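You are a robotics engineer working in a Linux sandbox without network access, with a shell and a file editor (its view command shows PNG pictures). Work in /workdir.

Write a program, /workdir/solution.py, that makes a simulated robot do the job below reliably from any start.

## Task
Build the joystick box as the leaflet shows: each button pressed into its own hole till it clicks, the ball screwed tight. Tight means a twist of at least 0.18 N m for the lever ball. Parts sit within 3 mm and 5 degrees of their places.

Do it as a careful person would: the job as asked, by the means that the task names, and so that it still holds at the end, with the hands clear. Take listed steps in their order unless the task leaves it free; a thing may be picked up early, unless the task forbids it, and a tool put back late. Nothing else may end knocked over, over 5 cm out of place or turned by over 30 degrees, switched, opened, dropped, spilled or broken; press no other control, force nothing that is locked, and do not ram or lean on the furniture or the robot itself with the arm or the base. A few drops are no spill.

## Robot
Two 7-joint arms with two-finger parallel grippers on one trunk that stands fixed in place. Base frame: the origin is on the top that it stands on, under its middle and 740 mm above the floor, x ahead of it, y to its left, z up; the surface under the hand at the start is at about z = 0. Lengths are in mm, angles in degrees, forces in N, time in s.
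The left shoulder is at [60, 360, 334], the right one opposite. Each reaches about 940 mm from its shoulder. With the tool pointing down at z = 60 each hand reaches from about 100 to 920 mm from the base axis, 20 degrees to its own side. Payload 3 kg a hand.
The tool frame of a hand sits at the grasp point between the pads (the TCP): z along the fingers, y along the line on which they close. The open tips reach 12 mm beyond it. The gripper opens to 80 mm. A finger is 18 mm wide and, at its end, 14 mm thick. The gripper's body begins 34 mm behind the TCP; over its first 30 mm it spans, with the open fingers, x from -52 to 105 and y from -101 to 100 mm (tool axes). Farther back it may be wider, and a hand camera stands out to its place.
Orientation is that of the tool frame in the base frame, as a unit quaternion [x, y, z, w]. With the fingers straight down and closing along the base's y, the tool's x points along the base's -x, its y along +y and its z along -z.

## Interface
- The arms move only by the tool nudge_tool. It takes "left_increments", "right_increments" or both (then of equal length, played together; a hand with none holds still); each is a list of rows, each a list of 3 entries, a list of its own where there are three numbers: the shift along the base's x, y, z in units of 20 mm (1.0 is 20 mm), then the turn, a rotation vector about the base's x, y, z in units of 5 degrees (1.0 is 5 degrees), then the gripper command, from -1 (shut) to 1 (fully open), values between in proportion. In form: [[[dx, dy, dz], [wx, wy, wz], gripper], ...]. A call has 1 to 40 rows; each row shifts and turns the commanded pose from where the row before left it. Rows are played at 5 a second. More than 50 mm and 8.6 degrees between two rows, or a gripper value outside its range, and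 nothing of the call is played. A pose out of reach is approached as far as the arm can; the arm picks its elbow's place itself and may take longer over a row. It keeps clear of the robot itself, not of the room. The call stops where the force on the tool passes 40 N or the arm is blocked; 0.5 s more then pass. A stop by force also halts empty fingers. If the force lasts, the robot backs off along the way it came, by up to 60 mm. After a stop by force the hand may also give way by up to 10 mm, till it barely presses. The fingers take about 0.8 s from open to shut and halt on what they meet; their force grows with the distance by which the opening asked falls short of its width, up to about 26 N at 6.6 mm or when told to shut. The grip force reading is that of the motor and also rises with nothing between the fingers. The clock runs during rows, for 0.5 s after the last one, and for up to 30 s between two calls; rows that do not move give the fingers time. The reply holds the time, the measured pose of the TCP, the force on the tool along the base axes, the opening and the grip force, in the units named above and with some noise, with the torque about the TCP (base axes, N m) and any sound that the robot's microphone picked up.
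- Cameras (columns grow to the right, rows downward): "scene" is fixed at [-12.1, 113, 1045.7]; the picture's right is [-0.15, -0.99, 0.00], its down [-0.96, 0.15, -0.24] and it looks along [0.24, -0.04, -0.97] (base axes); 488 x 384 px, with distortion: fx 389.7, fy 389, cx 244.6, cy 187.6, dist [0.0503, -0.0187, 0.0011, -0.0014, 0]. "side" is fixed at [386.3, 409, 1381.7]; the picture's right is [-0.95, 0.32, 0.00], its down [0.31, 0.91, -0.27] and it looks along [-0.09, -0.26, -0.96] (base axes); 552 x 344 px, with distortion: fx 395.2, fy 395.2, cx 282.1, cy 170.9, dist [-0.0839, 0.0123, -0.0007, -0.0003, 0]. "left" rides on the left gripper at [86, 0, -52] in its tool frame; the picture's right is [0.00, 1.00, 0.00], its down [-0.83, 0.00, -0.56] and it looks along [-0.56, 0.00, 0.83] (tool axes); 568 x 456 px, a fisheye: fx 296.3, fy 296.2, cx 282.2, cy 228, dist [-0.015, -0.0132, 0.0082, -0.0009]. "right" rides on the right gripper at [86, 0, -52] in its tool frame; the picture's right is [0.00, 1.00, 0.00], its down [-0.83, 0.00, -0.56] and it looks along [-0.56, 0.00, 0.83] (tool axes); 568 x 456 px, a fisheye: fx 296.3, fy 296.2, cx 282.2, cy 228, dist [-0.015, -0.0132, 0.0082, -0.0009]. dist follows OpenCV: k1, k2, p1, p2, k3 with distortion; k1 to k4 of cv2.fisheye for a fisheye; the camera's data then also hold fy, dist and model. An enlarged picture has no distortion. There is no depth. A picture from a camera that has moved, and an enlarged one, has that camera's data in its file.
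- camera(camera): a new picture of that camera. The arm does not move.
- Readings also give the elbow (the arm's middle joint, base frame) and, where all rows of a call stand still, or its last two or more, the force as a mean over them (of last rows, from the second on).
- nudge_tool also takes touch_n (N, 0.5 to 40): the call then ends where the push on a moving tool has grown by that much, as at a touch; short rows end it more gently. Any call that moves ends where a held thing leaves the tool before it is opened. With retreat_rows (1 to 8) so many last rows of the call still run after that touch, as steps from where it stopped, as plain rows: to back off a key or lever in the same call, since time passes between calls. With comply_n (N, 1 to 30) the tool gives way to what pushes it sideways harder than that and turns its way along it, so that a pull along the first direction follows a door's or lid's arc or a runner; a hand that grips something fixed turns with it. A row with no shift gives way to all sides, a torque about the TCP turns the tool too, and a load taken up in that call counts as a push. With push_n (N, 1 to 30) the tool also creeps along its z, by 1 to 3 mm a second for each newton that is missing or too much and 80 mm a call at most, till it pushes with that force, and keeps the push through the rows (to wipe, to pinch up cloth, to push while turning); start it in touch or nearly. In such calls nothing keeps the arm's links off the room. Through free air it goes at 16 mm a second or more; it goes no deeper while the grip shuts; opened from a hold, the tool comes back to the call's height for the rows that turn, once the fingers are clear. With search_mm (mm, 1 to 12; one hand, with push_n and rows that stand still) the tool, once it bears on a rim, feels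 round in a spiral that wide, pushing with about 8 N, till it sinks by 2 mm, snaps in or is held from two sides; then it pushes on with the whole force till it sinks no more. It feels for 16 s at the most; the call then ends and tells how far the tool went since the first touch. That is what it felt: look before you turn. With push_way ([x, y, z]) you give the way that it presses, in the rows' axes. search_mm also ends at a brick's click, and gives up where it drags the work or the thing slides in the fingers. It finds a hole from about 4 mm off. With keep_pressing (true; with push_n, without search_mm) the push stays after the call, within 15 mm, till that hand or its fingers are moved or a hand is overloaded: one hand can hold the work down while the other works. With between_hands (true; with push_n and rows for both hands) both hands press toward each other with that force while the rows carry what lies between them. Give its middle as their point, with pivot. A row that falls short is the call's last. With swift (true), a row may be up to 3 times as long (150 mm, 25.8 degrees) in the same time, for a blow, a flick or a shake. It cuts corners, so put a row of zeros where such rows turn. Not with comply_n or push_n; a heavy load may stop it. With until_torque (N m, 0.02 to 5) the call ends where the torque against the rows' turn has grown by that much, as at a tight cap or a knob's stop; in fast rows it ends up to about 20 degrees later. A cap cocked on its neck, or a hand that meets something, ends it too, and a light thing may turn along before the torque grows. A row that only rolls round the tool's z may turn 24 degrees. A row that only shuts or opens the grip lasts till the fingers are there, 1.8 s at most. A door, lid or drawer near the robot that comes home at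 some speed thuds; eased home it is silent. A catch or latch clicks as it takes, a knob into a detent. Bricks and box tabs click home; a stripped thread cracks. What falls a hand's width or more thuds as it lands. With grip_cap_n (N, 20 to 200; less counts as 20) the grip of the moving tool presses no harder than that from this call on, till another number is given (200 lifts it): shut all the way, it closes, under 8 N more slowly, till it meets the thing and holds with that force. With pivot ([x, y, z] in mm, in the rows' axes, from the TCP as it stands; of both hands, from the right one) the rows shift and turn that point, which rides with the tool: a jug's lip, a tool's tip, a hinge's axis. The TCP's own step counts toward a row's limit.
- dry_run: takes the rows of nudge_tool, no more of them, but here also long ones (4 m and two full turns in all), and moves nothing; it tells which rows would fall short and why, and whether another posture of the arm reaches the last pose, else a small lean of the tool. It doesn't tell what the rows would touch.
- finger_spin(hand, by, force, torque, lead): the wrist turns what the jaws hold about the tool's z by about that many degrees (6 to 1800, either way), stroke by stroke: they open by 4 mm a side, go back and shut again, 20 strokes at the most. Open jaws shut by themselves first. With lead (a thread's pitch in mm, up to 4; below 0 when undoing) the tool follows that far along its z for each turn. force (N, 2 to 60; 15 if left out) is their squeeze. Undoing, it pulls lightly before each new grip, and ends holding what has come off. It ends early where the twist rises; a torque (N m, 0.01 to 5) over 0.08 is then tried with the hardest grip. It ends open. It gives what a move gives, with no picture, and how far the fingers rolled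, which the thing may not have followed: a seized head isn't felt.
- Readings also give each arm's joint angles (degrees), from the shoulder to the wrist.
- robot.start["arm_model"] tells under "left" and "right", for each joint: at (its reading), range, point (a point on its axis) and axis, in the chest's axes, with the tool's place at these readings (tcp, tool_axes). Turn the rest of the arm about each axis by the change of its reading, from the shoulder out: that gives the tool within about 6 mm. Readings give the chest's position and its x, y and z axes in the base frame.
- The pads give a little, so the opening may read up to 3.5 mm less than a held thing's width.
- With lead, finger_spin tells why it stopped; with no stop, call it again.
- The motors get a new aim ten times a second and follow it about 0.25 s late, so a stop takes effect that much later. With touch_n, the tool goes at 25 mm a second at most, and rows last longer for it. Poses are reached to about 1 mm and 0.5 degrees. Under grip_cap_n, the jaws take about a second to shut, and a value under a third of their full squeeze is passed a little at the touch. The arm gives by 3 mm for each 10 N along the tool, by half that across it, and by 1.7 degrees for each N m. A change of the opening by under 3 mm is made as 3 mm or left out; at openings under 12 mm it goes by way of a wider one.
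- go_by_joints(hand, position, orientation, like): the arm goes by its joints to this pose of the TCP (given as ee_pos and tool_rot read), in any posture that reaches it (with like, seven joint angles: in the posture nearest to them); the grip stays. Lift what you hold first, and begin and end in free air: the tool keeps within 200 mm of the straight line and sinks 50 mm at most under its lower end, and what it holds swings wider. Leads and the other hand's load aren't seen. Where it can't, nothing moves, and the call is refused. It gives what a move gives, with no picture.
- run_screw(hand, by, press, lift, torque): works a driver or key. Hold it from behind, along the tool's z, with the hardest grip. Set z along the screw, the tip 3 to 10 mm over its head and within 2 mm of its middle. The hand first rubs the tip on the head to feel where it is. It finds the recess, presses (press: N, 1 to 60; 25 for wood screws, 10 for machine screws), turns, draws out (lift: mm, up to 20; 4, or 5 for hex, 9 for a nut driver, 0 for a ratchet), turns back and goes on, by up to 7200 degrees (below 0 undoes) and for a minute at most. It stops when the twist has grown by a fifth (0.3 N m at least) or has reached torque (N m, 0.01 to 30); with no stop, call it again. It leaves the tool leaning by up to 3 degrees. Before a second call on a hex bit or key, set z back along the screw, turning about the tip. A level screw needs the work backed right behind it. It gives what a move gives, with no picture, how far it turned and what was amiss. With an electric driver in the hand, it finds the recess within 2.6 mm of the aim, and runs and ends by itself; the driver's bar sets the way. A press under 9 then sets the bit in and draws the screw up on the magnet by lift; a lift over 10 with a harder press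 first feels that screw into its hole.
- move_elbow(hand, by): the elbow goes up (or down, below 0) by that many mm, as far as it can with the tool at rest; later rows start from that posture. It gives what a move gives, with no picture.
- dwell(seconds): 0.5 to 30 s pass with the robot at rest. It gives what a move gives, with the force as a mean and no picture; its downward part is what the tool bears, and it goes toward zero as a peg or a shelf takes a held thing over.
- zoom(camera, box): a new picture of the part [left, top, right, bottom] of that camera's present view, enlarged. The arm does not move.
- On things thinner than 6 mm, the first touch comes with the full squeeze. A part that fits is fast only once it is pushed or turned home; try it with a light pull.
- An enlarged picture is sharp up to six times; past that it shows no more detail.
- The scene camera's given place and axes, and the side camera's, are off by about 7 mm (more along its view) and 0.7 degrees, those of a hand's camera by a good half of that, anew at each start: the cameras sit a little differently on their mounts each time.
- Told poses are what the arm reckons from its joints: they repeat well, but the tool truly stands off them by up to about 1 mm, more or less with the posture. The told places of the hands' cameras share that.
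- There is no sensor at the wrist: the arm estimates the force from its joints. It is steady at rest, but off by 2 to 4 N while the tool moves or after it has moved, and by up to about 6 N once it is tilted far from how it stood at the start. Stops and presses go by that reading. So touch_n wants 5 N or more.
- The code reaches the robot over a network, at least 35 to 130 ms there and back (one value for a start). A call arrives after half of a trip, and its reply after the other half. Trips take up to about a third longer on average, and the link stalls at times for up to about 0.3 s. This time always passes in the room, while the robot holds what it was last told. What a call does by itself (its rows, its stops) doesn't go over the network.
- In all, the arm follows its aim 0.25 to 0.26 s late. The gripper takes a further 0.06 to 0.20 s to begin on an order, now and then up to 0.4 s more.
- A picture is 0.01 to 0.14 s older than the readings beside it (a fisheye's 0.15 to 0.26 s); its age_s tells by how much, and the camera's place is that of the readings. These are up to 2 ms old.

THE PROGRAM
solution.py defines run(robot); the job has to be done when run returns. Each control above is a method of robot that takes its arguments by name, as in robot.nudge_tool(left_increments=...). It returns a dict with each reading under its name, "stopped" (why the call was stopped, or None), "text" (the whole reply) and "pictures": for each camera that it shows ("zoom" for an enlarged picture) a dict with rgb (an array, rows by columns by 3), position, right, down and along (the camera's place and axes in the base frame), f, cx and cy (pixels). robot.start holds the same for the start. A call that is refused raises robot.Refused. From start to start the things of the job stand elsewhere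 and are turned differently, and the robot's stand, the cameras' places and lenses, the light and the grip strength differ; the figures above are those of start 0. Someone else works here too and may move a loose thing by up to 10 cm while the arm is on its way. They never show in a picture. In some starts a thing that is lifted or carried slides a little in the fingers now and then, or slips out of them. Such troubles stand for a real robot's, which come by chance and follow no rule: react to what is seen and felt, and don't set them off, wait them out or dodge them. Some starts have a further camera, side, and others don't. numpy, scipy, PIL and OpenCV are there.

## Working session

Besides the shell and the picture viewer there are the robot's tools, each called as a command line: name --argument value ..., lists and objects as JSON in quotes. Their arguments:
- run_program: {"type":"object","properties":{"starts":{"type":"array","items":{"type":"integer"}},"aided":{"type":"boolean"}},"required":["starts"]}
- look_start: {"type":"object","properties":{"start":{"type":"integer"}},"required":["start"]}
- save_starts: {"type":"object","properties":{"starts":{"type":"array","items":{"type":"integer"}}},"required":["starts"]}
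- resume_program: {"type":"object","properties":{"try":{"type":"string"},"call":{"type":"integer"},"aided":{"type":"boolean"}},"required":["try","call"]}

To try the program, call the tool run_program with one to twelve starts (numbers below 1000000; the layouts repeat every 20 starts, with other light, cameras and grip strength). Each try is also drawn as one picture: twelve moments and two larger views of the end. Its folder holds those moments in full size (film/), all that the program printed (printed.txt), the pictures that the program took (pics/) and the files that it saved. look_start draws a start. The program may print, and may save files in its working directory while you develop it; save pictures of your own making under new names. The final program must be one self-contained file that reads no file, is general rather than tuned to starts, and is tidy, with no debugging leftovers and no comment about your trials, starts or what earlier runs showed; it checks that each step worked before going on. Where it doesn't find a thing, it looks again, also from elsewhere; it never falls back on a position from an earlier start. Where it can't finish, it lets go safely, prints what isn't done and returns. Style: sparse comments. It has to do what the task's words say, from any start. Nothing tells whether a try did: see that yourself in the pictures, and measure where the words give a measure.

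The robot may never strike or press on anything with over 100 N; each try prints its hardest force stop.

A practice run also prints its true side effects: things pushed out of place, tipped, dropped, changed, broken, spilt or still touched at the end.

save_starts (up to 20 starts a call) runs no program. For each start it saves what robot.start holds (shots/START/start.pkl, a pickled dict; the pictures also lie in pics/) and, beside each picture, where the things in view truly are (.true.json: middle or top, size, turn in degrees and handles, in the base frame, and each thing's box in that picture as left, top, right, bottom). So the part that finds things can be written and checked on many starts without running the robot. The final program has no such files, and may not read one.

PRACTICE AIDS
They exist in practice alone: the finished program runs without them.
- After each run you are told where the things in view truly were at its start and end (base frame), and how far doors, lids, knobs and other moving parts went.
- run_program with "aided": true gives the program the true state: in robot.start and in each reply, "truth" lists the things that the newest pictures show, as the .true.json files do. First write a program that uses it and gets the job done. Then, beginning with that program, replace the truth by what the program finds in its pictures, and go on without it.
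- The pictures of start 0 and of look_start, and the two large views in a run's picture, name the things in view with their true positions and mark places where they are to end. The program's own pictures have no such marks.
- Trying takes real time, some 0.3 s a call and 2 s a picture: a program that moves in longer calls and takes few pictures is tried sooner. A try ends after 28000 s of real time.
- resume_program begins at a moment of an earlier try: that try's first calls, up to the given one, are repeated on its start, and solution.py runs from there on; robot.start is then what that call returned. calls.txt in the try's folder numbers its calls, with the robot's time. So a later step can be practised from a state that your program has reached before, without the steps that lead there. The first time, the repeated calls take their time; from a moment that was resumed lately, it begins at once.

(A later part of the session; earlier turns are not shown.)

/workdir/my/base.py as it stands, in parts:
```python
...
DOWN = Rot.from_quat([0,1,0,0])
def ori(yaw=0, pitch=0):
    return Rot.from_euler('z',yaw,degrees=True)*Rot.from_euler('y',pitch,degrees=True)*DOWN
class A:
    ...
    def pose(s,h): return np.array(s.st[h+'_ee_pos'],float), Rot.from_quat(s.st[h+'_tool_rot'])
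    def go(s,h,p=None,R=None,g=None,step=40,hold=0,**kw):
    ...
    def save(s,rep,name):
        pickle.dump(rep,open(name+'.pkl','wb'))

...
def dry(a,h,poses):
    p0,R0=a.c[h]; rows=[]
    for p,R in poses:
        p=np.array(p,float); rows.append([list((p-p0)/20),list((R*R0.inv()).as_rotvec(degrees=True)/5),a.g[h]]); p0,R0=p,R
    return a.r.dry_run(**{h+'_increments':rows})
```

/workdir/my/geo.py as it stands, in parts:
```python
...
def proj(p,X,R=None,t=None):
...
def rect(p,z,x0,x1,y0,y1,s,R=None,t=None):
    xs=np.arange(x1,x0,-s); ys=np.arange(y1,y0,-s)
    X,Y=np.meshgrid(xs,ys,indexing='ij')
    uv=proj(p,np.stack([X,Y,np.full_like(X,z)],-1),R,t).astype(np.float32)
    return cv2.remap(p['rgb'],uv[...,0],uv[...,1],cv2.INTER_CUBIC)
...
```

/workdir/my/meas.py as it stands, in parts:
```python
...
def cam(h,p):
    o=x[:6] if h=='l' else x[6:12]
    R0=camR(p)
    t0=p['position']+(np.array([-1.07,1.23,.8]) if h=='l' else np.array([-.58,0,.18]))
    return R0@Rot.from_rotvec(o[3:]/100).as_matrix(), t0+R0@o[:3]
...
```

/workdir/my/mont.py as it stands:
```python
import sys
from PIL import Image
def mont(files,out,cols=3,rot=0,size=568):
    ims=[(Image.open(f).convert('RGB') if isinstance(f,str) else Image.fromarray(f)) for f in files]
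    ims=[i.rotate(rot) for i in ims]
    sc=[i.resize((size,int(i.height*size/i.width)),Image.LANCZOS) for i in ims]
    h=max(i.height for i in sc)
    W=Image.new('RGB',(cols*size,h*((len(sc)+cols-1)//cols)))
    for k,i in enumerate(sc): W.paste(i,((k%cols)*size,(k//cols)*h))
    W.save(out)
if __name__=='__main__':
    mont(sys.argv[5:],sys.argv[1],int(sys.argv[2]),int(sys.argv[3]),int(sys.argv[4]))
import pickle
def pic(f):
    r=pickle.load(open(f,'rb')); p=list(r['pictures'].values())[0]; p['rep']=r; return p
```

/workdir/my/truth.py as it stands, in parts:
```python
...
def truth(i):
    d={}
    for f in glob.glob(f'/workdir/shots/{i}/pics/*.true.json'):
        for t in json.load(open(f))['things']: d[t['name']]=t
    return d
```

View /workdir/my/m2.png

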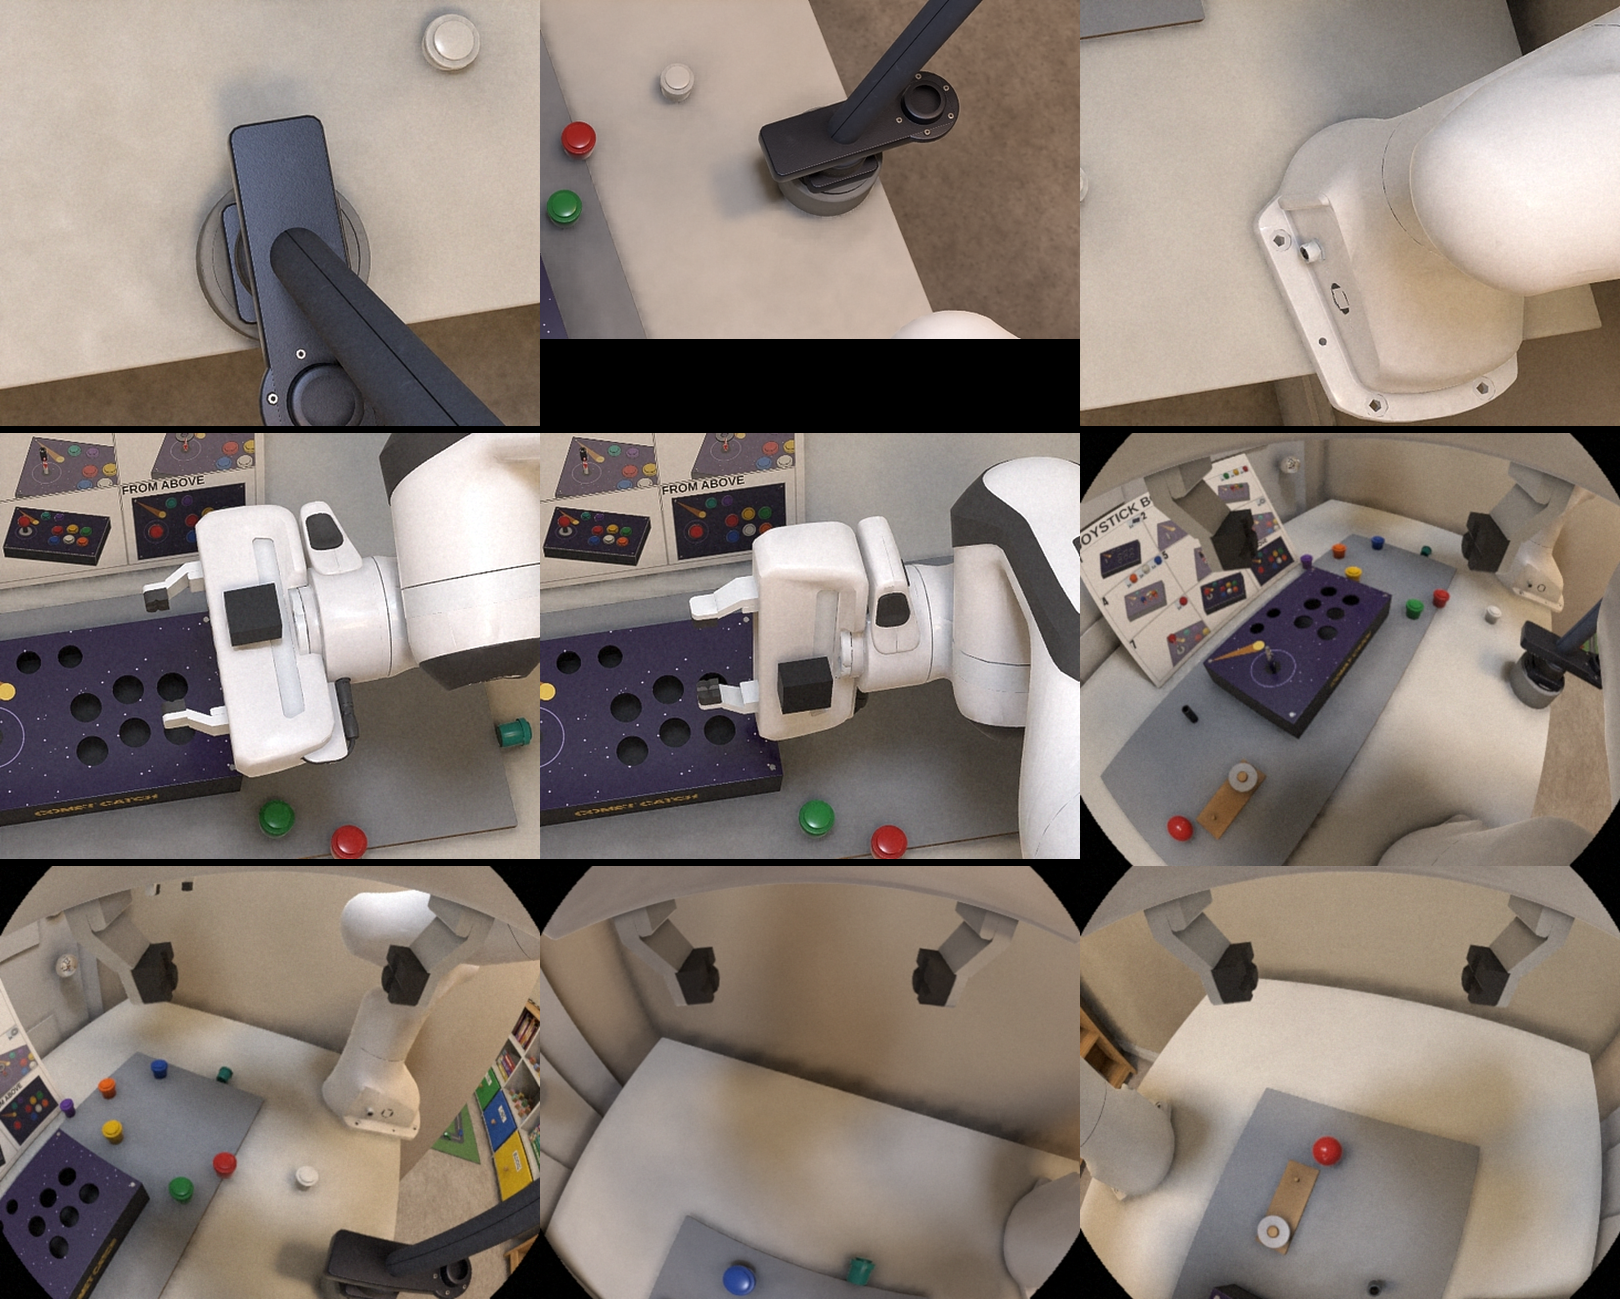

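```bash
cd /workdir && python3 -c "
import sys; sys.path.insert(0,'my')
from mont import *; from geo import *
d='runs/010_start0/'
out=[]
for n in ['v1','v2','v3']:
    p=pic(d+n+'.pkl'); im=rect(p,0,-150,900,-650,900,2.).copy()
    for x in range(-100,900,100): cv2.line(im,(0,(900-x)//2),(2000,(900-x)//2),(255,0,0) if x==0 else (0,255,255),1)
    for y in range(-600,900,100): cv2.line(im,((900-y)//2,0),((900-y)//2,2000),(255,0,0) if y==0 else (0,255,255),1)
    out.append(im)
im=out[2].copy(); im[:,330:]=out[0][:,330:]; im[:370,590:]=out[1][:370,590:]
Image.fromarray(im).resize((1162,787)).save('my/m1.png')
"
cat my/base.py > solution.py; cat >> solution.py <<'E'
def run(robot):
    a=A(robot); out={}
    P=[(148,-269),(108,-232),(67,-170),(192,-285),(248,-399),(242,-353),(198,-221),(113,-128),(283,-342)]
    for h in ('right','left'):
        if h=='right':
            a.go('left',[450,400,330],ori(0)); a.go('right',[420,-150,250],ori(0))
        else:
            a.go('right',[520,-370,400],ori(0)); a.go('left',[380,0,250],ori(0))
        for p in P:
            for yaw in range(-180,180,30):
                for pitch in (-25,0,25,45):
                    R=ori(yaw,pitch); g=np.array([*p,28.])
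                    r=dry(a,h,[(a.c[h][0],ori(yaw/2)),(a.c[h][0],R),(g+[0,0,30]-R.apply([0,0,60]),R),(g+[0,0,30],R),(g,R)])
                    out[h,p,yaw,pitch]=r['text']
    pickle.dump(out,open('dry.pkl','wb'))
E
```

```text
(no output)
```

View /workdir/my/m1.png

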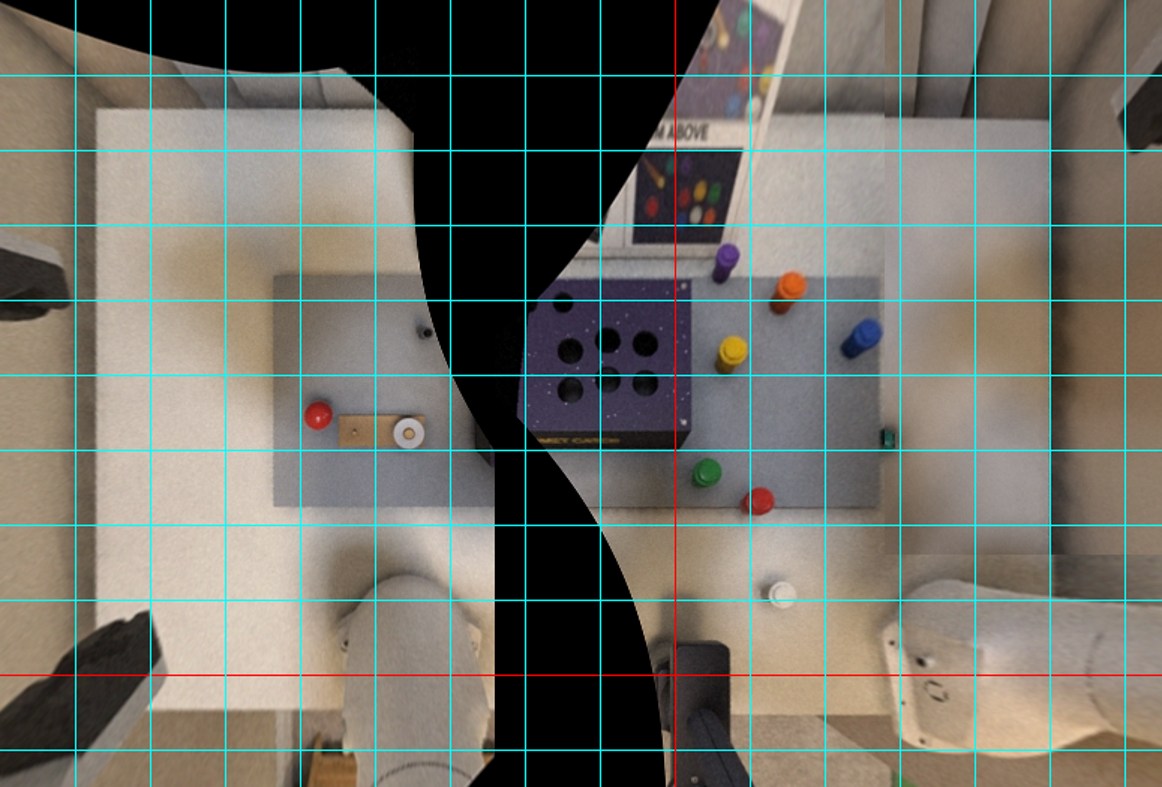

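run_program --starts '[0]' --aided true

```text
start 0: the program ran to its end; ended at 76 s after 868 calls; force stops 0; side effects: none; picture: runs/011_start0/film.png
truly, at the start (base frame, mm): shaft sleeve middle [448.0, 341.0, 25.0], turned 175.0 degrees; dust washer middle [325.0, 361.0, 22.0], turned 90.0 degrees; large red arcade button middle [227.0, -95.0, 24.0], turned -146.0 degrees; large yellow arcade button middle [409.0, -63.0, 24.0], turned -78.0 degrees; large green arcade button middle [262.0, -32.0, 24.0], turned 108.0 degrees; large blue arcade button middle [430.0, -226.0, 24.0], turned -93.0 degrees; large white arcade button middle [113.0, -128.0, 15.0], turned 81.0 degrees; large orange arcade button middle [487.0, -134.0, 24.0], turned -144.0 degrees; small teal arcade button middle [317.0, -281.0, 13.0], turned 169.0 degrees; small purple arcade button middle [524.0, -57.0, 24.0], turned -83.0 degrees; lever ball middle [348.0, 472.0, 26.0], turned 154.0 degrees; joystick box leaflet middle [650.0, 135.0, 133.0], turned -90.0 degrees; joystick case middle [385.0, 135.0, 55.0], turned -90.0 degrees; peg rest middle [325.0, 395.0, 17.0], turned -90.0 degrees; grey project board middle [375.0, 135.0, 5.0], turned -90.0 degrees
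truly, at the end (base frame, mm): shaft sleeve middle [448.0, 341.0, 25.0], turned 175.0 degrees; dust washer middle [325.0, 361.0, 22.0], turned 90.0 degrees; large red arcade button middle [227.0, -95.0, 24.0], turned -146.0 degrees; large yellow arcade button middle [409.0, -63.0, 24.0], turned -78.0 degrees; large green arcade button middle [262.0, -32.0, 24.0], turned 108.0 degrees; large blue arcade button middle [430.0, -226.0, 24.0], turned -93.0 degrees; large white arcade button middle [113.0, -128.0, 15.0], turned 81.0 degrees; large orange arcade button middle [487.0, -134.0, 24.0], turned -144.0 degrees; small teal arcade button middle [317.0, -281.0, 13.0], turned 169.0 degrees; small purple arcade button middle [524.0, -57.0, 24.0], turned -83.0 degrees; lever ball middle [348.0, 472.0, 26.0], turned 154.0 degrees; joystick case middle [385.0, 135.0, 55.0], turned -90.0 degrees; grey project board middle [375.0, 135.0, 5.0], turned -90.0 degrees; joystick box leaflet middle [650.0, 135.0, 133.0], turned -90.0 degrees
left at [450.  400.1 330.4] err [0.  0.1 0.4] 0.2 F [1.2, -0.8, 1.5] w 80.0 t 1.4
right at [ 420.  -150.7  249.5] err [ 0.  -0.7 -0.5] 0.0 F [-0.2, -0.4, 0.0] w 80.0 t 3.9
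right at [ 520.5 -370.8  400.6] err [ 0.5 -0.8  0.6] 0.2 F [0.2, -1.0, 1.0] w 80.0 t 39.3
left at [379.9  -0.6 249.9] err [-0.1 -0.6 -0.1] 0.2 F [0.2, 0.4, 1.0] w 80.0 t 42.2
```

```bash
cd /workdir && cat > my/showdry.py <<'E'
import pickle,sys,re,collections
o=pickle.load(open(sys.argv[1],'rb'))
def code(t):
    if 'every row' in t: return '##'
    c='j' if 'at its end' in t else 'b' if "robot's body" in t else 'o' if 'other arm' in t else 's' if 'itself' in t else '?'
    return c+('+' if 'another posture' in t else '.')
for h in ('right','left'):
  print(h,'yaw -180..150; pitch blocks',sorted({k[3] for k in o}))
  for p in dict.fromkeys(k[1] for k in o):
    print(f'{str(p):13}',' | '.join(''.join(code(o[h,p,y,pi]) for y in range(-180,180,30)) for pi in sorted({k[3] for k in o})))
print(collections.Counter(re.sub(r'[-\d.]+','N',re.sub(r'^.*?\(row','',t)) for t in o.values()).most_common(14))
E
python3 my/showdry.py runs/011*/dry.pkl
```

```text
right yaw -180..150; pitch blocks [-25, 0, 25, 45]
(148, -269)   b.b.j.j.j.j.j.j.j.j.j.b. | b.b.j.j.j.j.j.j.j.j.j.j. | b.j.j.j.j.b.j.j.j.j.b.b. | j.j.b.j.b.j.b.b.b.b.b.b.
(108, -232)   b.b.b+j+j.j.b.j.j.j.j.j. | b.b.j.j.j.j.j.j.j.b.b.b. | b.j.j.j.j.j.j.j.j.j.j.b. | j.b.b.j.j.j.j.b.b.b.b.b.
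(67, -170)    b.b+b+b+##j+b.j.j.j.j.j. | b.b+j+j+j+j.j.j.j.j.j.j. | b.j.j.j.j.j.j.########j+ | j.b.b.j.j.j.b.######b.##
(192, -285)   b+b+j+j.j.j.b.j.j.j.j.b. | b.b.j.j.j.j.j.j.j.b.b.b. | b.j.j.j.j.b.b.b.j.j.b.b. | j.j.b.j.b.b.######b.b.j.
(248, -399)   b+b+b+j.j.j.j.j.j.j+#### | b+b+b.b.b+b.b.b+b.b.b+b+ | b.j.j.j+########b+b.b.j. | j.b.j.############j.j.j.
(242, -353)   b+b+b+j.j.b.b.j.j.b.j+## | b+b+j.j.j.j.j.j.j.j.j.j+ | b.j.j.j.j+######b+j.b.b. | j.j.j.b.##########b.j.j.
(198, -221)   b+b+b+##j+j.b.j.j.j.j.j+ | b+b+j+j+j.j.j+j.j.j+j.j. | b.j.j.j.j.j+########j+b. | j.b.b.j.b.############b.
(113, -128)   b+b+b+b+b.##b+j+j+j+j+j+ | b+b+j+j+j+j+j+j+j+j+j+j+ | b+j+j+j+j+j+############ | j+b+b.j.j.##########b.b.
(283, -342)   b+b+####j+b+b.j+j+b+#### | b+b+b+b+b+b+b+b+b+b+b+b+ | b.j+j+b+############b+b+ | j.b.j+##############j.j.
left yaw -180..150; pitch blocks [-25, 0, 25, 45]
(148, -269)   b.b.b.b.b.o.o.o.o.b.b.b. | b.o.o.b.o.o.b.o.o.b.b.b. | o.o.o.o.o.b.b.o.o.o.j.b. | o.o.o.o.b.b.b.b.b.b.b.b.
(108, -232)   b.b.####b.b.o.o.o.b.b.b. | o.o.o.o.o.o.o.o.o.b.b.b. | o.o.o.o.o.b.b.b.b.b.j.b. | b.o.o.o.b.b.b.b.b.b.b.b.
(67, -170)    b.####b+##b.b.b.b.b.b.b. | b.b.######b.b.##b.b.b.b. | b.o.o.o.o.b.b.####b+j.b. | b.o.o.o.b.b.b.####b.b.b+
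(192, -285)   ######b.b.o.o.o.o.b.b.b. | b.b.b.b.o.b.o.o.o.b.b.b. | o.o.o.o.b.b.b.b.b.o.b.b. | o.o.o.o.?.?.######b.b.b.
(248, -399)   ?.####b.b.o.o.o.o.b.b.b. | o+o+o.o.o+o.o.o.o.b.b+b+ | o.o.o.?.?.?.?.####o.j.b. | o.o.o.?.?.?.?.####b.o.o.
(242, -353)   ######b.b.o.o.o.o.b.b.b. | ####o.o.o.b.b.o.o.b.b.b+ | o.o.o.o.?.?.######o.j.b. | o.o.o.?.?.?.?+####b.o.o.
(198, -221)   ##########b.o.o.o.b.b.b+ | ########b.b.##b.o.b+b.b. | o.o.o.o.b.##########j+b. | o.o.o.o.b.##########b+b.
(113, -128)   ########b.##b.b+b+b+b+b+ | ################b+b+b+b+ | b+o+o+o+############j.b+ | b.o+o.o.o+##########b.b.
(283, -342)   ############b.o.o.b.b.b. | ################o+b+b+b+ | o+o+o.?.?.?.########j+b+ | o.o.o.?.?.?.?.######b+o.
[('every row is in reach', 173), (" N: the arm would meet the robot's body; short by N mm and N degrees; no clear posture reaches the last pose from here; it does with the tool turned by [N, N, N] degrees about the base axes)", 137), (" N: the arm would meet the robot's body; short by N mm and N degrees; no clear posture reaches the last pose from here)", 94), (" N: the arm would meet the robot's body; short by N mm and N degrees; another posture of the arm reaches the last pose)", 81), (' N: the arm would meet the other arm; short by N mm and N degrees; no clear posture reaches the last pose from here)', 73), (' N: joint N at its end (N is at the shoulder); short by N mm and N degrees; no clear posture reaches the last pose from here; it does with the tool turned by [N, N, N] degrees about the base axes)', 58), (' N: the arm would meet the other arm; short by N mm and N degrees; no clear posture reaches the last pose from here; it does with the tool turned by [N, N, N] degrees about the base axes)', 52), (' N: joint N at its end (N is at the shoulder); short by N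 mm and N degrees; no clear posture reaches the last pose from here)', 51), (' N: joint N, N at its end (N is at the shoulder); short by N mm and N degrees; no clear posture reaches the last pose from here; it does with the tool turned by [N, N, N] degrees about the base axes)', 32), (' N: joint N, N at its end (N is at the shoulder); short by N mm and N degrees; no clear posture reaches the last pose from here)', 28), (' N: joint N at its end (N is at the shoulder); short by N mm and N degrees; another posture of the arm reaches the last pose)', 26), (' N: joint N, N at its end (N is at the shoulder); short by N mm and N degrees; another posture of the arm reaches the last pose)', 22), (' N: the arm is stretched; short by N mm and N degrees; no clear posture reaches the last pose from here)', 12), (' N: the arm is stretched; short by N mm and N degrees; no clear posture reaches the last pose from here; it does with the tool turned by [N, N, N] degrees about the base axes)', 11)]
```

```bash
cd /workdir
cat my/base.py > solution.py; cat >> solution.py <<'E'
def zoomat(a,cam,X,half,name):
    p=a.r.start['pictures'][cam]; q=np.array([p['right'],p['down'],p['along']])@(np.array(X)-p['position'])
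    u,v=p['f']*q[0]/q[2]+p['cx'],p['f']*q[1]/q[2]+p['cy']
    r=a.r.zoom(camera=cam,box=[max(0,int(u-half)),max(0,int(v-half)),min(488,int(u+half)),min(340,int(v+half))]); r['pose']=a.pose('right'); r['st']=a.st; a.save(r,name)
def run(robot):
    a=A(robot); out={}
    a.go('left',[450,400,330],ori(0))
    a.go('right',[350,0,280],ori(90,0))
    for k,roll in enumerate((-90,90)):
        a.go('right',[350,60,280],ori(90,-85))
        R=Rot.from_euler('y',-25+roll,degrees=True)*ori(90,-90)
        a.go('right',[350,60,280],R)
        zoomat(a,'scene',[350,-40,280],75,f'h{k}')
        a.c['right']=a.pose('right')
    a.go('right',[350,60,280],ori(90,-85))
    a.go('right',[400,0,350],ori(90,-40))
    for h in ('right','left'):
        if h=='right':
            a.go('right',[420,-150,250],ori(0))
        else:
            a.go('right',[520,-370,400],ori(0)); a.go('left',[380,0,250],ori(0))
        for az in (10,46,75):
            for dyaw,pitch in [(180,0),(180,-15),(180,-25),(180,-35),(160,-25),(200,-25),(0,25),(0,35),(0,45),(0,55),(0,65),(20,50),(-20,50),(90,0)]:
                yaw=(az+dyaw+180)%360-180
                if h=='right' and yaw<-60: yaw+=360
                lo,hi=90,330; why=''
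                for it in range(6):
                    r=(lo+hi)/2
                    R=ori(yaw,pitch); u=np.array([np.cos(np.radians(az)),np.sin(np.radians(az)),0]); g=np.array([60,-360,28.])+r*u
                    t=dry(a,h,[(a.c[h][0],ori(yaw/2)),(a.c[h][0],R),(g+[0,0,30]+u*80,R),(g,R)])['text']
                    if 'every row' in t: hi=r
                    else: lo=r; why=t
                print('B',h,az,dyaw,pitch,round(hi),why[why.find('(row'):][:75])
E
```

```text
(no output)
```

run_program --starts '[0]' --aided true

```text
start 0: the program ran to its end; ended at 71 s after 518 calls; force stops 0; side effects: none; picture: runs/012_start0/film.png
truly, at the start (base frame, mm): shaft sleeve middle [448.0, 341.0, 25.0], turned 175.0 degrees; dust washer middle [325.0, 361.0, 22.0], turned 90.0 degrees; large red arcade button middle [227.0, -95.0, 24.0], turned -146.0 degrees; large yellow arcade button middle [409.0, -63.0, 24.0], turned -78.0 degrees; large green arcade button middle [262.0, -32.0, 24.0], turned 108.0 degrees; large blue arcade button middle [430.0, -226.0, 24.0], turned -93.0 degrees; large white arcade button middle [113.0, -128.0, 15.0], turned 81.0 degrees; large orange arcade button middle [487.0, -134.0, 24.0], turned -144.0 degrees; small teal arcade button middle [317.0, -281.0, 13.0], turned 169.0 degrees; small purple arcade button middle [524.0, -57.0, 24.0], turned -83.0 degrees; lever ball middle [348.0, 472.0, 26.0], turned 154.0 degrees; joystick box leaflet middle [650.0, 135.0, 133.0], turned -90.0 degrees; joystick case middle [385.0, 135.0, 55.0], turned -90.0 degrees; peg rest middle [325.0, 395.0, 17.0], turned -90.0 degrees; grey project board middle [375.0, 135.0, 5.0], turned -90.0 degrees
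truly, at the end (base frame, mm): shaft sleeve middle [448.0, 341.0, 25.0], turned 175.0 degrees; dust washer middle [325.0, 361.0, 22.0], turned 90.0 degrees; large red arcade button middle [227.0, -95.0, 24.0], turned -146.0 degrees; large yellow arcade button middle [409.0, -63.0, 24.0], turned -78.0 degrees; large green arcade button middle [262.0, -32.0, 24.0], turned 108.0 degrees; large blue arcade button middle [430.0, -226.0, 24.0], turned -93.0 degrees; large white arcade button middle [113.0, -128.0, 15.0], turned 81.0 degrees; large orange arcade button middle [487.0, -134.0, 24.0], turned -144.0 degrees; small teal arcade button middle [317.0, -281.0, 13.0], turned 169.0 degrees; small purple arcade button middle [524.0, -57.0, 24.0], turned -83.0 degrees; lever ball middle [348.0, 472.0, 26.0], turned 154.0 degrees; joystick case middle [385.0, 135.0, 55.0], turned -90.0 degrees; grey project board middle [375.0, 135.0, 5.0], turned -90.0 degrees; joystick box leaflet middle [650.0, 135.0, 133.0], turned -90.0 degrees
ft 46 180 -25 131 (row 4: the arm would meet the robot's body; short by 7.0 mm and 0.0 degree
B left 46 180 -35 120 (row 4: the arm would meet the robot's body; short by 7.0 mm and 0.0 degree
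B left 46 160 -25 135 (row 4: the arm would meet the robot's body; short by 5.0 mm and 0.0 degree
B left 46 200 -25 135 (row 4: the arm would meet the robot's body; short by 5.0 mm and 0.0 degree
B left 46 0 25 172 (row 4: the arm would meet the robot's body; short by 7.0 mm and 0.0 degree
B left 46 0 35 154 (row 4: the arm would meet the robot's body; short by 5.0 mm and 0.0 degree
B left 46 0 45 135 (row 4: the arm would meet the robot's body; short by 7.0 mm and 0.0 degree
B left 46 0 55 120 (row 4: the arm would meet the robot's body; short by 4.0 mm and 0.0 degree
B left 46 0 65 109 (row 4: the arm would meet the robot's body; short by 7.0 mm and 0.0 degree
B left 46 20 50 131 (row 4: the arm would meet the robot's body; short by 4.0 mm and 0.0 degree
B left 46 -20 50 131 (row 4: the arm would meet the robot's body; short by 4.0 mm and 0.0 degree
B left 46 90 0 330 (row 2: the arm would meet the robot's body; short by 0.0 mm and 22.0 degre
B left 75 180 0 154 (row 4: the arm would meet the robot's body; short by 7.0 mm and 0.0 degree
B left 75 180 -15 142 (row 4: the arm would meet the robot's body; short by 4.0 mm and 0.0 degree
B left 75 180 -25 135 (row 4: the arm would meet the other arm; short by 11.0 mm and 0.0 degrees;
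B left 75 180 -35 124 (row 4: the arm would meet the other arm; short by 21.0 mm and 0.0 degrees;
B left 75 160 -25 135 (row 4: the arm would meet the robot's body; short by 5.0 mm and 0.0 degree
B left 75 200 -25 135 (row 4: the arm would meet the robot's body; short by 4.0 mm and 0.0 degree
B left 75 0 25 172 (row 4: the arm would meet the robot's body; short by 5.0 mm and 0.0 degree
B left 75 0 35 154 (row 4: the arm would meet the robot's body; short by 4.0 mm and 0.0 degree
B left 75 0 45 135 (row 4: the arm would meet the robot's body; short by 7.0 mm and 0.0 degree
B left 75 0 55 116 (row 4: the arm would meet the robot's body; short by 7.0 mm and 0.0 degree
B left 75 0 65 109 (row 4: the arm would meet the robot's body; short by 7.0 mm and 0.0 degree
B left 75 20 50 330 (row 4: joint 5 at its end (1 is at the shoulder); short by 54.0 mm and 0.0
B left 75 -20 50 128 (row 4: the arm would meet the robot's body; short by 7.0 mm and 0.0 degree
B left 75 90 0 330 (row 2: the arm would meet the robot's body; short by 0.0 mm and 51.0 degre
```

```bash
cd /workdir && grep '^B' runs/012*/printed.txt | sed "s/the arm would meet the //; s/short by//; s/(1 is at the shoulder)//; s/; no.*//; s/; an.*//; s/ at its end//; s/degrees//; s/(row //" | awk '{k=$2" "$4" "$5; s=$6; for(i=7;i<=9;i++) s=s" "$i; a[k]=a[k]" | "sprintf("%-26s",s); if(!(k in o)){o[k]=1;l[n++]=k}} END{for(i=0;i<n;i++) printf "%-14s%s\n",l[i],a[l[i]]}'; python3 -c "
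import sys; sys.path.insert(0,'my')
from mont import *; from geo import *
d='runs/012_start0/'
ims=[]
for n in ['h0','h1']:
    p=pic(d+n+'.pkl'); t,R=p['rep']['pose']; im=cv2.resize(p['rgb'],None,fx=1.5,fy=1.5)
    print(R.inv().apply(p['position']-t))
    for x in (-52,-31,0,31,105):
        q=(proj(p,t+R.apply([[x,0,12],[x,0,-260]]))*1.5).astype(int); cv2.line(im,tuple(q[0]),tuple(q[1]),(255,0,0),1)
    for z in (0,-34,-64,-100,-150,-200,-250):
        q=(proj(p,t+R.apply([[-100,0,z],[110,0,z]]))*1.5).astype(int); cv2.line(im,tuple(q[0]),tuple(q[1]),(0,255,0),1)
    ims.append(im)
mont(ims,'my/m1.png',2,0,750)"
```

```text
right 180 0    | 210 4: joint 4,            | 210 4: joint 4,            | 259 4: joint 4,           
right 180 -15  | 210 4: joint 4,            | 210 4: joint 4,            | 210 4: joint 4,           
right 180 -25  | 172 4: joint 4,            | 172 4: joint 4,            | 176 4: joint 4            
right 180 -35  | 131 4: joint 4,            | 131 4: joint 4,            | 131 4: joint 4,           
right 160 -25  | 161 4: joint 4,            | 161 4: joint 4,            | 169 4: robot's body;      
right 200 -25  | 188 4: robot's body;       | 184 4: robot's body;       | 188 4: joint 4,           
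right 0 25     | 172 4: robot's body;       | 172 4: robot's body;       | 172 4: robot's body;      
right 0 35     | 154 4: robot's body;       | 154 4: robot's body;       | 154 4: robot's body;      
right 0 45     | 135 4: robot's body;       | 135 4: robot's body;       | 135 4: robot's body;      
right 0 55     | 116 4: robot's body;       | 120 4: robot's body;       | 116 4: robot's body;      
right 0 65     | 109 4: robot's body;       | 109 4: robot's body;       | 109 4: robot's body;      
right 20 50    | 128 4: robot's body;       | 131 4: robot's body;       | 128 4: robot's body;      
right -20 50   | 128 4: robot's body;       | 131 4: robot's body;       | 128 4: robot's body;      
right 90 0     | 206 4: robot's body;       | 210 4: robot's body;       | 206 4: robot's body;      
left 180 0     | 172 4: other arm;          | 158 4: other arm;          | 154 4: robot's body;      
left 180 -15   | 142 4: robot's body;       | 142 4: robot's body;       | 142 4: robot's body;      
left 180 -25   | 131 4: robot's body;       | 131 4: robot's body;       | 135 4: other arm;         
left 180 -35   | 120 4: other arm;          | 120 4: robot's body;       | 124 4: other arm;         
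left 160 -25   | 330 2: other arm;          | 135 4: robot's body;       | 135 4: robot's body;      
left 200 -25   | 135 4: robot's body;       | 135 4: robot's body;       | 135 4: robot's body;      
left 0 25      | 172 4: robot's body;       | 172 4: robot's body;       | 172 4: robot's body;      
left 0 35      | 154 4: robot's body;       | 154 4: robot's body;       | 154 4: robot's body;      
left 0 45      | 135 4: robot's body;       | 135 4: robot's body;       | 135 4: robot's body;      
left 0 55      | 116 4: robot's body;       | 120 4: robot's body;       | 116 4: robot's body;      
left 0 65      | 330 3: the arm             | 109 4: robot's body;       | 109 4: robot's body;      
left 20 50     | 128 4: robot's body;       | 131 4: robot's body;       | 330 4: joint 5            
left -20 50    | 330 3: the arm             | 131 4: robot's body;       | 128 4: robot's body;      
left 90 0      | 330 3: other arm;          | 330 2: robot's body;       | 330 2: robot's body;      
[-303.87978241 -791.08911628   33.13952244]
[  9.54840705 846.55234586  53.32929437]
```

View /workdir/my/m1.png

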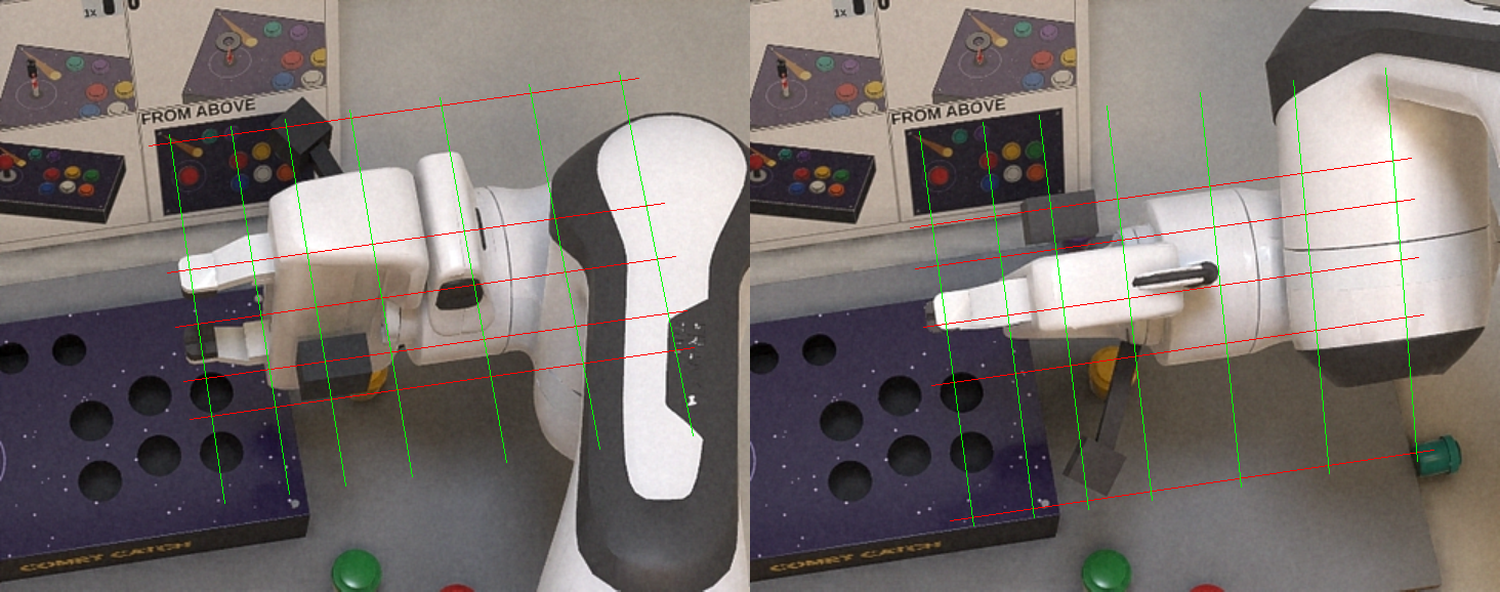

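save_starts --starts '[40,61,82,103,124,145,1014,5015,70016,900017]'

```text
shots/40: start.pkl, pics/000_scene.true.json, pics/000_right.true.json, pics/000_left.true.json, pics/000_side.true.json
shots/61: start.pkl, pics/000_scene.true.json, pics/000_right.true.json, pics/000_left.true.json, pics/000_side.true.json
shots/82: start.pkl, pics/000_scene.true.json, pics/000_right.true.json, pics/000_left.true.json, pics/000_side.true.json
shots/103: start.pkl, pics/000_scene.true.json, pics/000_right.true.json, pics/000_left.true.json, pics/000_side.true.json
shots/124: start.pkl, pics/000_scene.true.json, pics/000_right.true.json, pics/000_left.true.json, pics/000_side.true.json
shots/145: start.pkl, pics/000_scene.true.json, pics/000_right.true.json, pics/000_left.true.json, pics/000_side.true.json
shots/1014: start.pkl, pics/000_scene.true.json, pics/000_right.true.json, pics/000_left.true.json, pics/000_side.true.json
shots/5015: start.pkl, pics/000_scene.true.json, pics/000_right.true.json, pics/000_left.true.json, pics/000_side.true.json
shots/70016: start.pkl, pics/000_scene.true.json, pics/000_right.true.json, pics/000_left.true.json, pics/000_side.true.json
shots/900017: start.pkl, pics/000_scene.true.json, pics/000_right.true.json, pics/000_left.true.json, pics/000_side.true.json
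```

```bash
cd /workdir
python3 -c "
import sys,glob; sys.path.insert(0,'my')
from mont import *; from geo import *; from truth import *
ims=[]
for f in sorted(glob.glob('shots/*/start.pkl'),key=lambda f:int(f.split('/')[1])):
    i=int(f.split('/')[1]); s=pickle.load(open(f,'rb')); L=truth(i)['joystick box leaflet']; c=L['centre']
    if i>19: print(i,[(s['pictures'][h]['f'],s['pictures'][h]['rgb'].shape,np.round(s['pictures'][h]['position']-s[h+'_ee_pos']).tolist()) for h in ('left','right')],c,L['yaw'],[ (n[6:9],t['centre'],t['tilt']) for n,t in truth(i).items() if 'red' in n or 'sleeve' in n])
    U,V=np.meshgrid(np.arange(-60,-210,-1.),np.arange(110,0,-1.)); a=np.radians(63.3)
    X=np.stack([c[0]-96.5+V*np.cos(a),c[1]+U,V*np.sin(a)],-1)
    best=None
    for h in ('left','right'):
        p=s['pictures'][h]; uv=proj(p,X).astype(np.float32); im=cv2.remap(p['rgb'],uv[...,0],uv[...,1],cv2.INTER_CUBIC)
        sc=(im.sum(-1)>0).mean()*1e4-np.linalg.norm(p['position']-X[50,70])
        if best is None or sc>best[0]: best=sc,im
    ims.append(best[1])
mont(ims,'my/m1.png',10,0,170)
from meas import cam
p=pic('runs/003_start0/l0.pkl'); R,t=cam('l',p)
U,V=np.meshgrid(np.arange(230,-230,-.5),np.arange(130,-20,-.5))
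X=np.stack([553.5+V*np.cos(a),135+U,V*np.sin(a)],-1); uv=proj(p,X,R,t).astype(np.float32); im=cv2.remap(p['rgb'],uv[...,0],uv[...,1],cv2.INTER_CUBIC)
for u in range(-200,201,50): cv2.line(im,(2*(230-u),0),(2*(230-u),12),(255,0,0))
for v in range(0,121,20): cv2.line(im,(0,2*(130-v)),(25,2*(130-v)),(255,0,0));cv2.line(im,(895,2*(130-v)),(920,2*(130-v)),(255,0,0))
W=Image.new('RGB',(1700,372+555)); W.paste(Image.open('my/m1.png'),(0,0)); W.paste(Image.fromarray(im).resize((1700,555)),(0,372)); W.save('my/m1.png')
"
```

```text
40 [(296.3, (456, 568, 3), [-85.0, -0.0, 51.0]), (296.3, (456, 568, 3), [-86.0, 0.0, 52.0])] [650.0, 135.0, 133.0] -90.0 [('sle', [448.0, 341.0, 25.0], 0), ('red', [227.0, -95.0, 24.0], 0)]
61 [(296.3, (456, 568, 3), [-88.0, 0.0, 51.0]), (296.3, (456, 568, 3), [-87.0, -0.0, 52.0])] [648.0, 114.0, 133.0] -92.0 [('sle', [516.0, 91.0, 25.0], 0), ('red', [210.0, -262.0, 15.0], 0)]
82 [(296.3, (456, 568, 3), [-85.0, -1.0, 51.0]), (296.3, (456, 568, 3), [-86.0, 0.0, 52.0])] [647.0, 78.0, 133.0] -90.0 [('sle', [492.0, 142.0, 25.0], 0), ('red', [138.0, -215.0, 15.0], 0)]
103 [(296.3, (456, 568, 3), [-87.0, -1.0, 52.0]), (296.3, (456, 568, 3), [-86.0, -0.0, 52.0])] [650.0, 85.0, 133.0] -90.0 [('sle', [505.0, 216.0, 25.0], 0), ('red', [198.0, -265.0, 15.0], 0)]
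124 [(296.3, (456, 568, 3), [-87.0, 0.0, 52.0]), (296.3, (456, 568, 3), [-87.0, -0.0, 52.0])] [593.0, 160.0, 133.0] -91.0 [('sle', [434.0, 355.0, 25.0], 0), ('red', [248.0, -225.0, 24.0], 0)]
145 [(296.3, (456, 568, 3), [-86.0, -2.0, 52.0]), (296.3, (456, 568, 3), [-86.0, -0.0, 52.0])] [646.0, 88.0, 133.0] -91.0 [('sle', [459.0, 311.0, 25.0], 0), ('red', [194.0, -145.0, 16.0], 83)]
1014 [(296.3, (456, 568, 3), [-85.0, -1.0, 51.0]), (296.3, (456, 568, 3), [-87.0, 0.0, 52.0])] [589.0, 99.0, 133.0] -90.0 [('sle', [464.0, 206.0, 25.0], 0), ('red', [148.0, -269.0, 16.0], 83)]
5015 [(296.3, (456, 568, 3), [-88.0, 1.0, 51.0]), (296.3, (456, 568, 3), [-87.0, -0.0, 52.0])] [650.0, 85.0, 133.0] -90.0 [('sle', [541.0, 241.0, 13.0], 65), ('red', [233.0, -240.0, 24.0], 0)]
70016 [(296.3, (456, 568, 3), [-87.0, -1.0, 52.0]), (296.3, (456, 568, 3), [-86.0, -0.0, 52.0])] [646.0, 139.0, 133.0] -90.0 [('sle', [510.0, 241.0, 25.0], 0), ('red', [196.0, -208.0, 16.0], 83)]
900017 [(296.3, (456, 568, 3), [-86.0, -1.0, 51.0]), (296.3, (456, 568, 3), [-86.0, -0.0, 52.0])] [602.0, 51.0, 133.0] -89.0 [('sle', [470.0, 207.0, 25.0], 0), ('red', [111.0, -211.0, 15.0], 0)]
```

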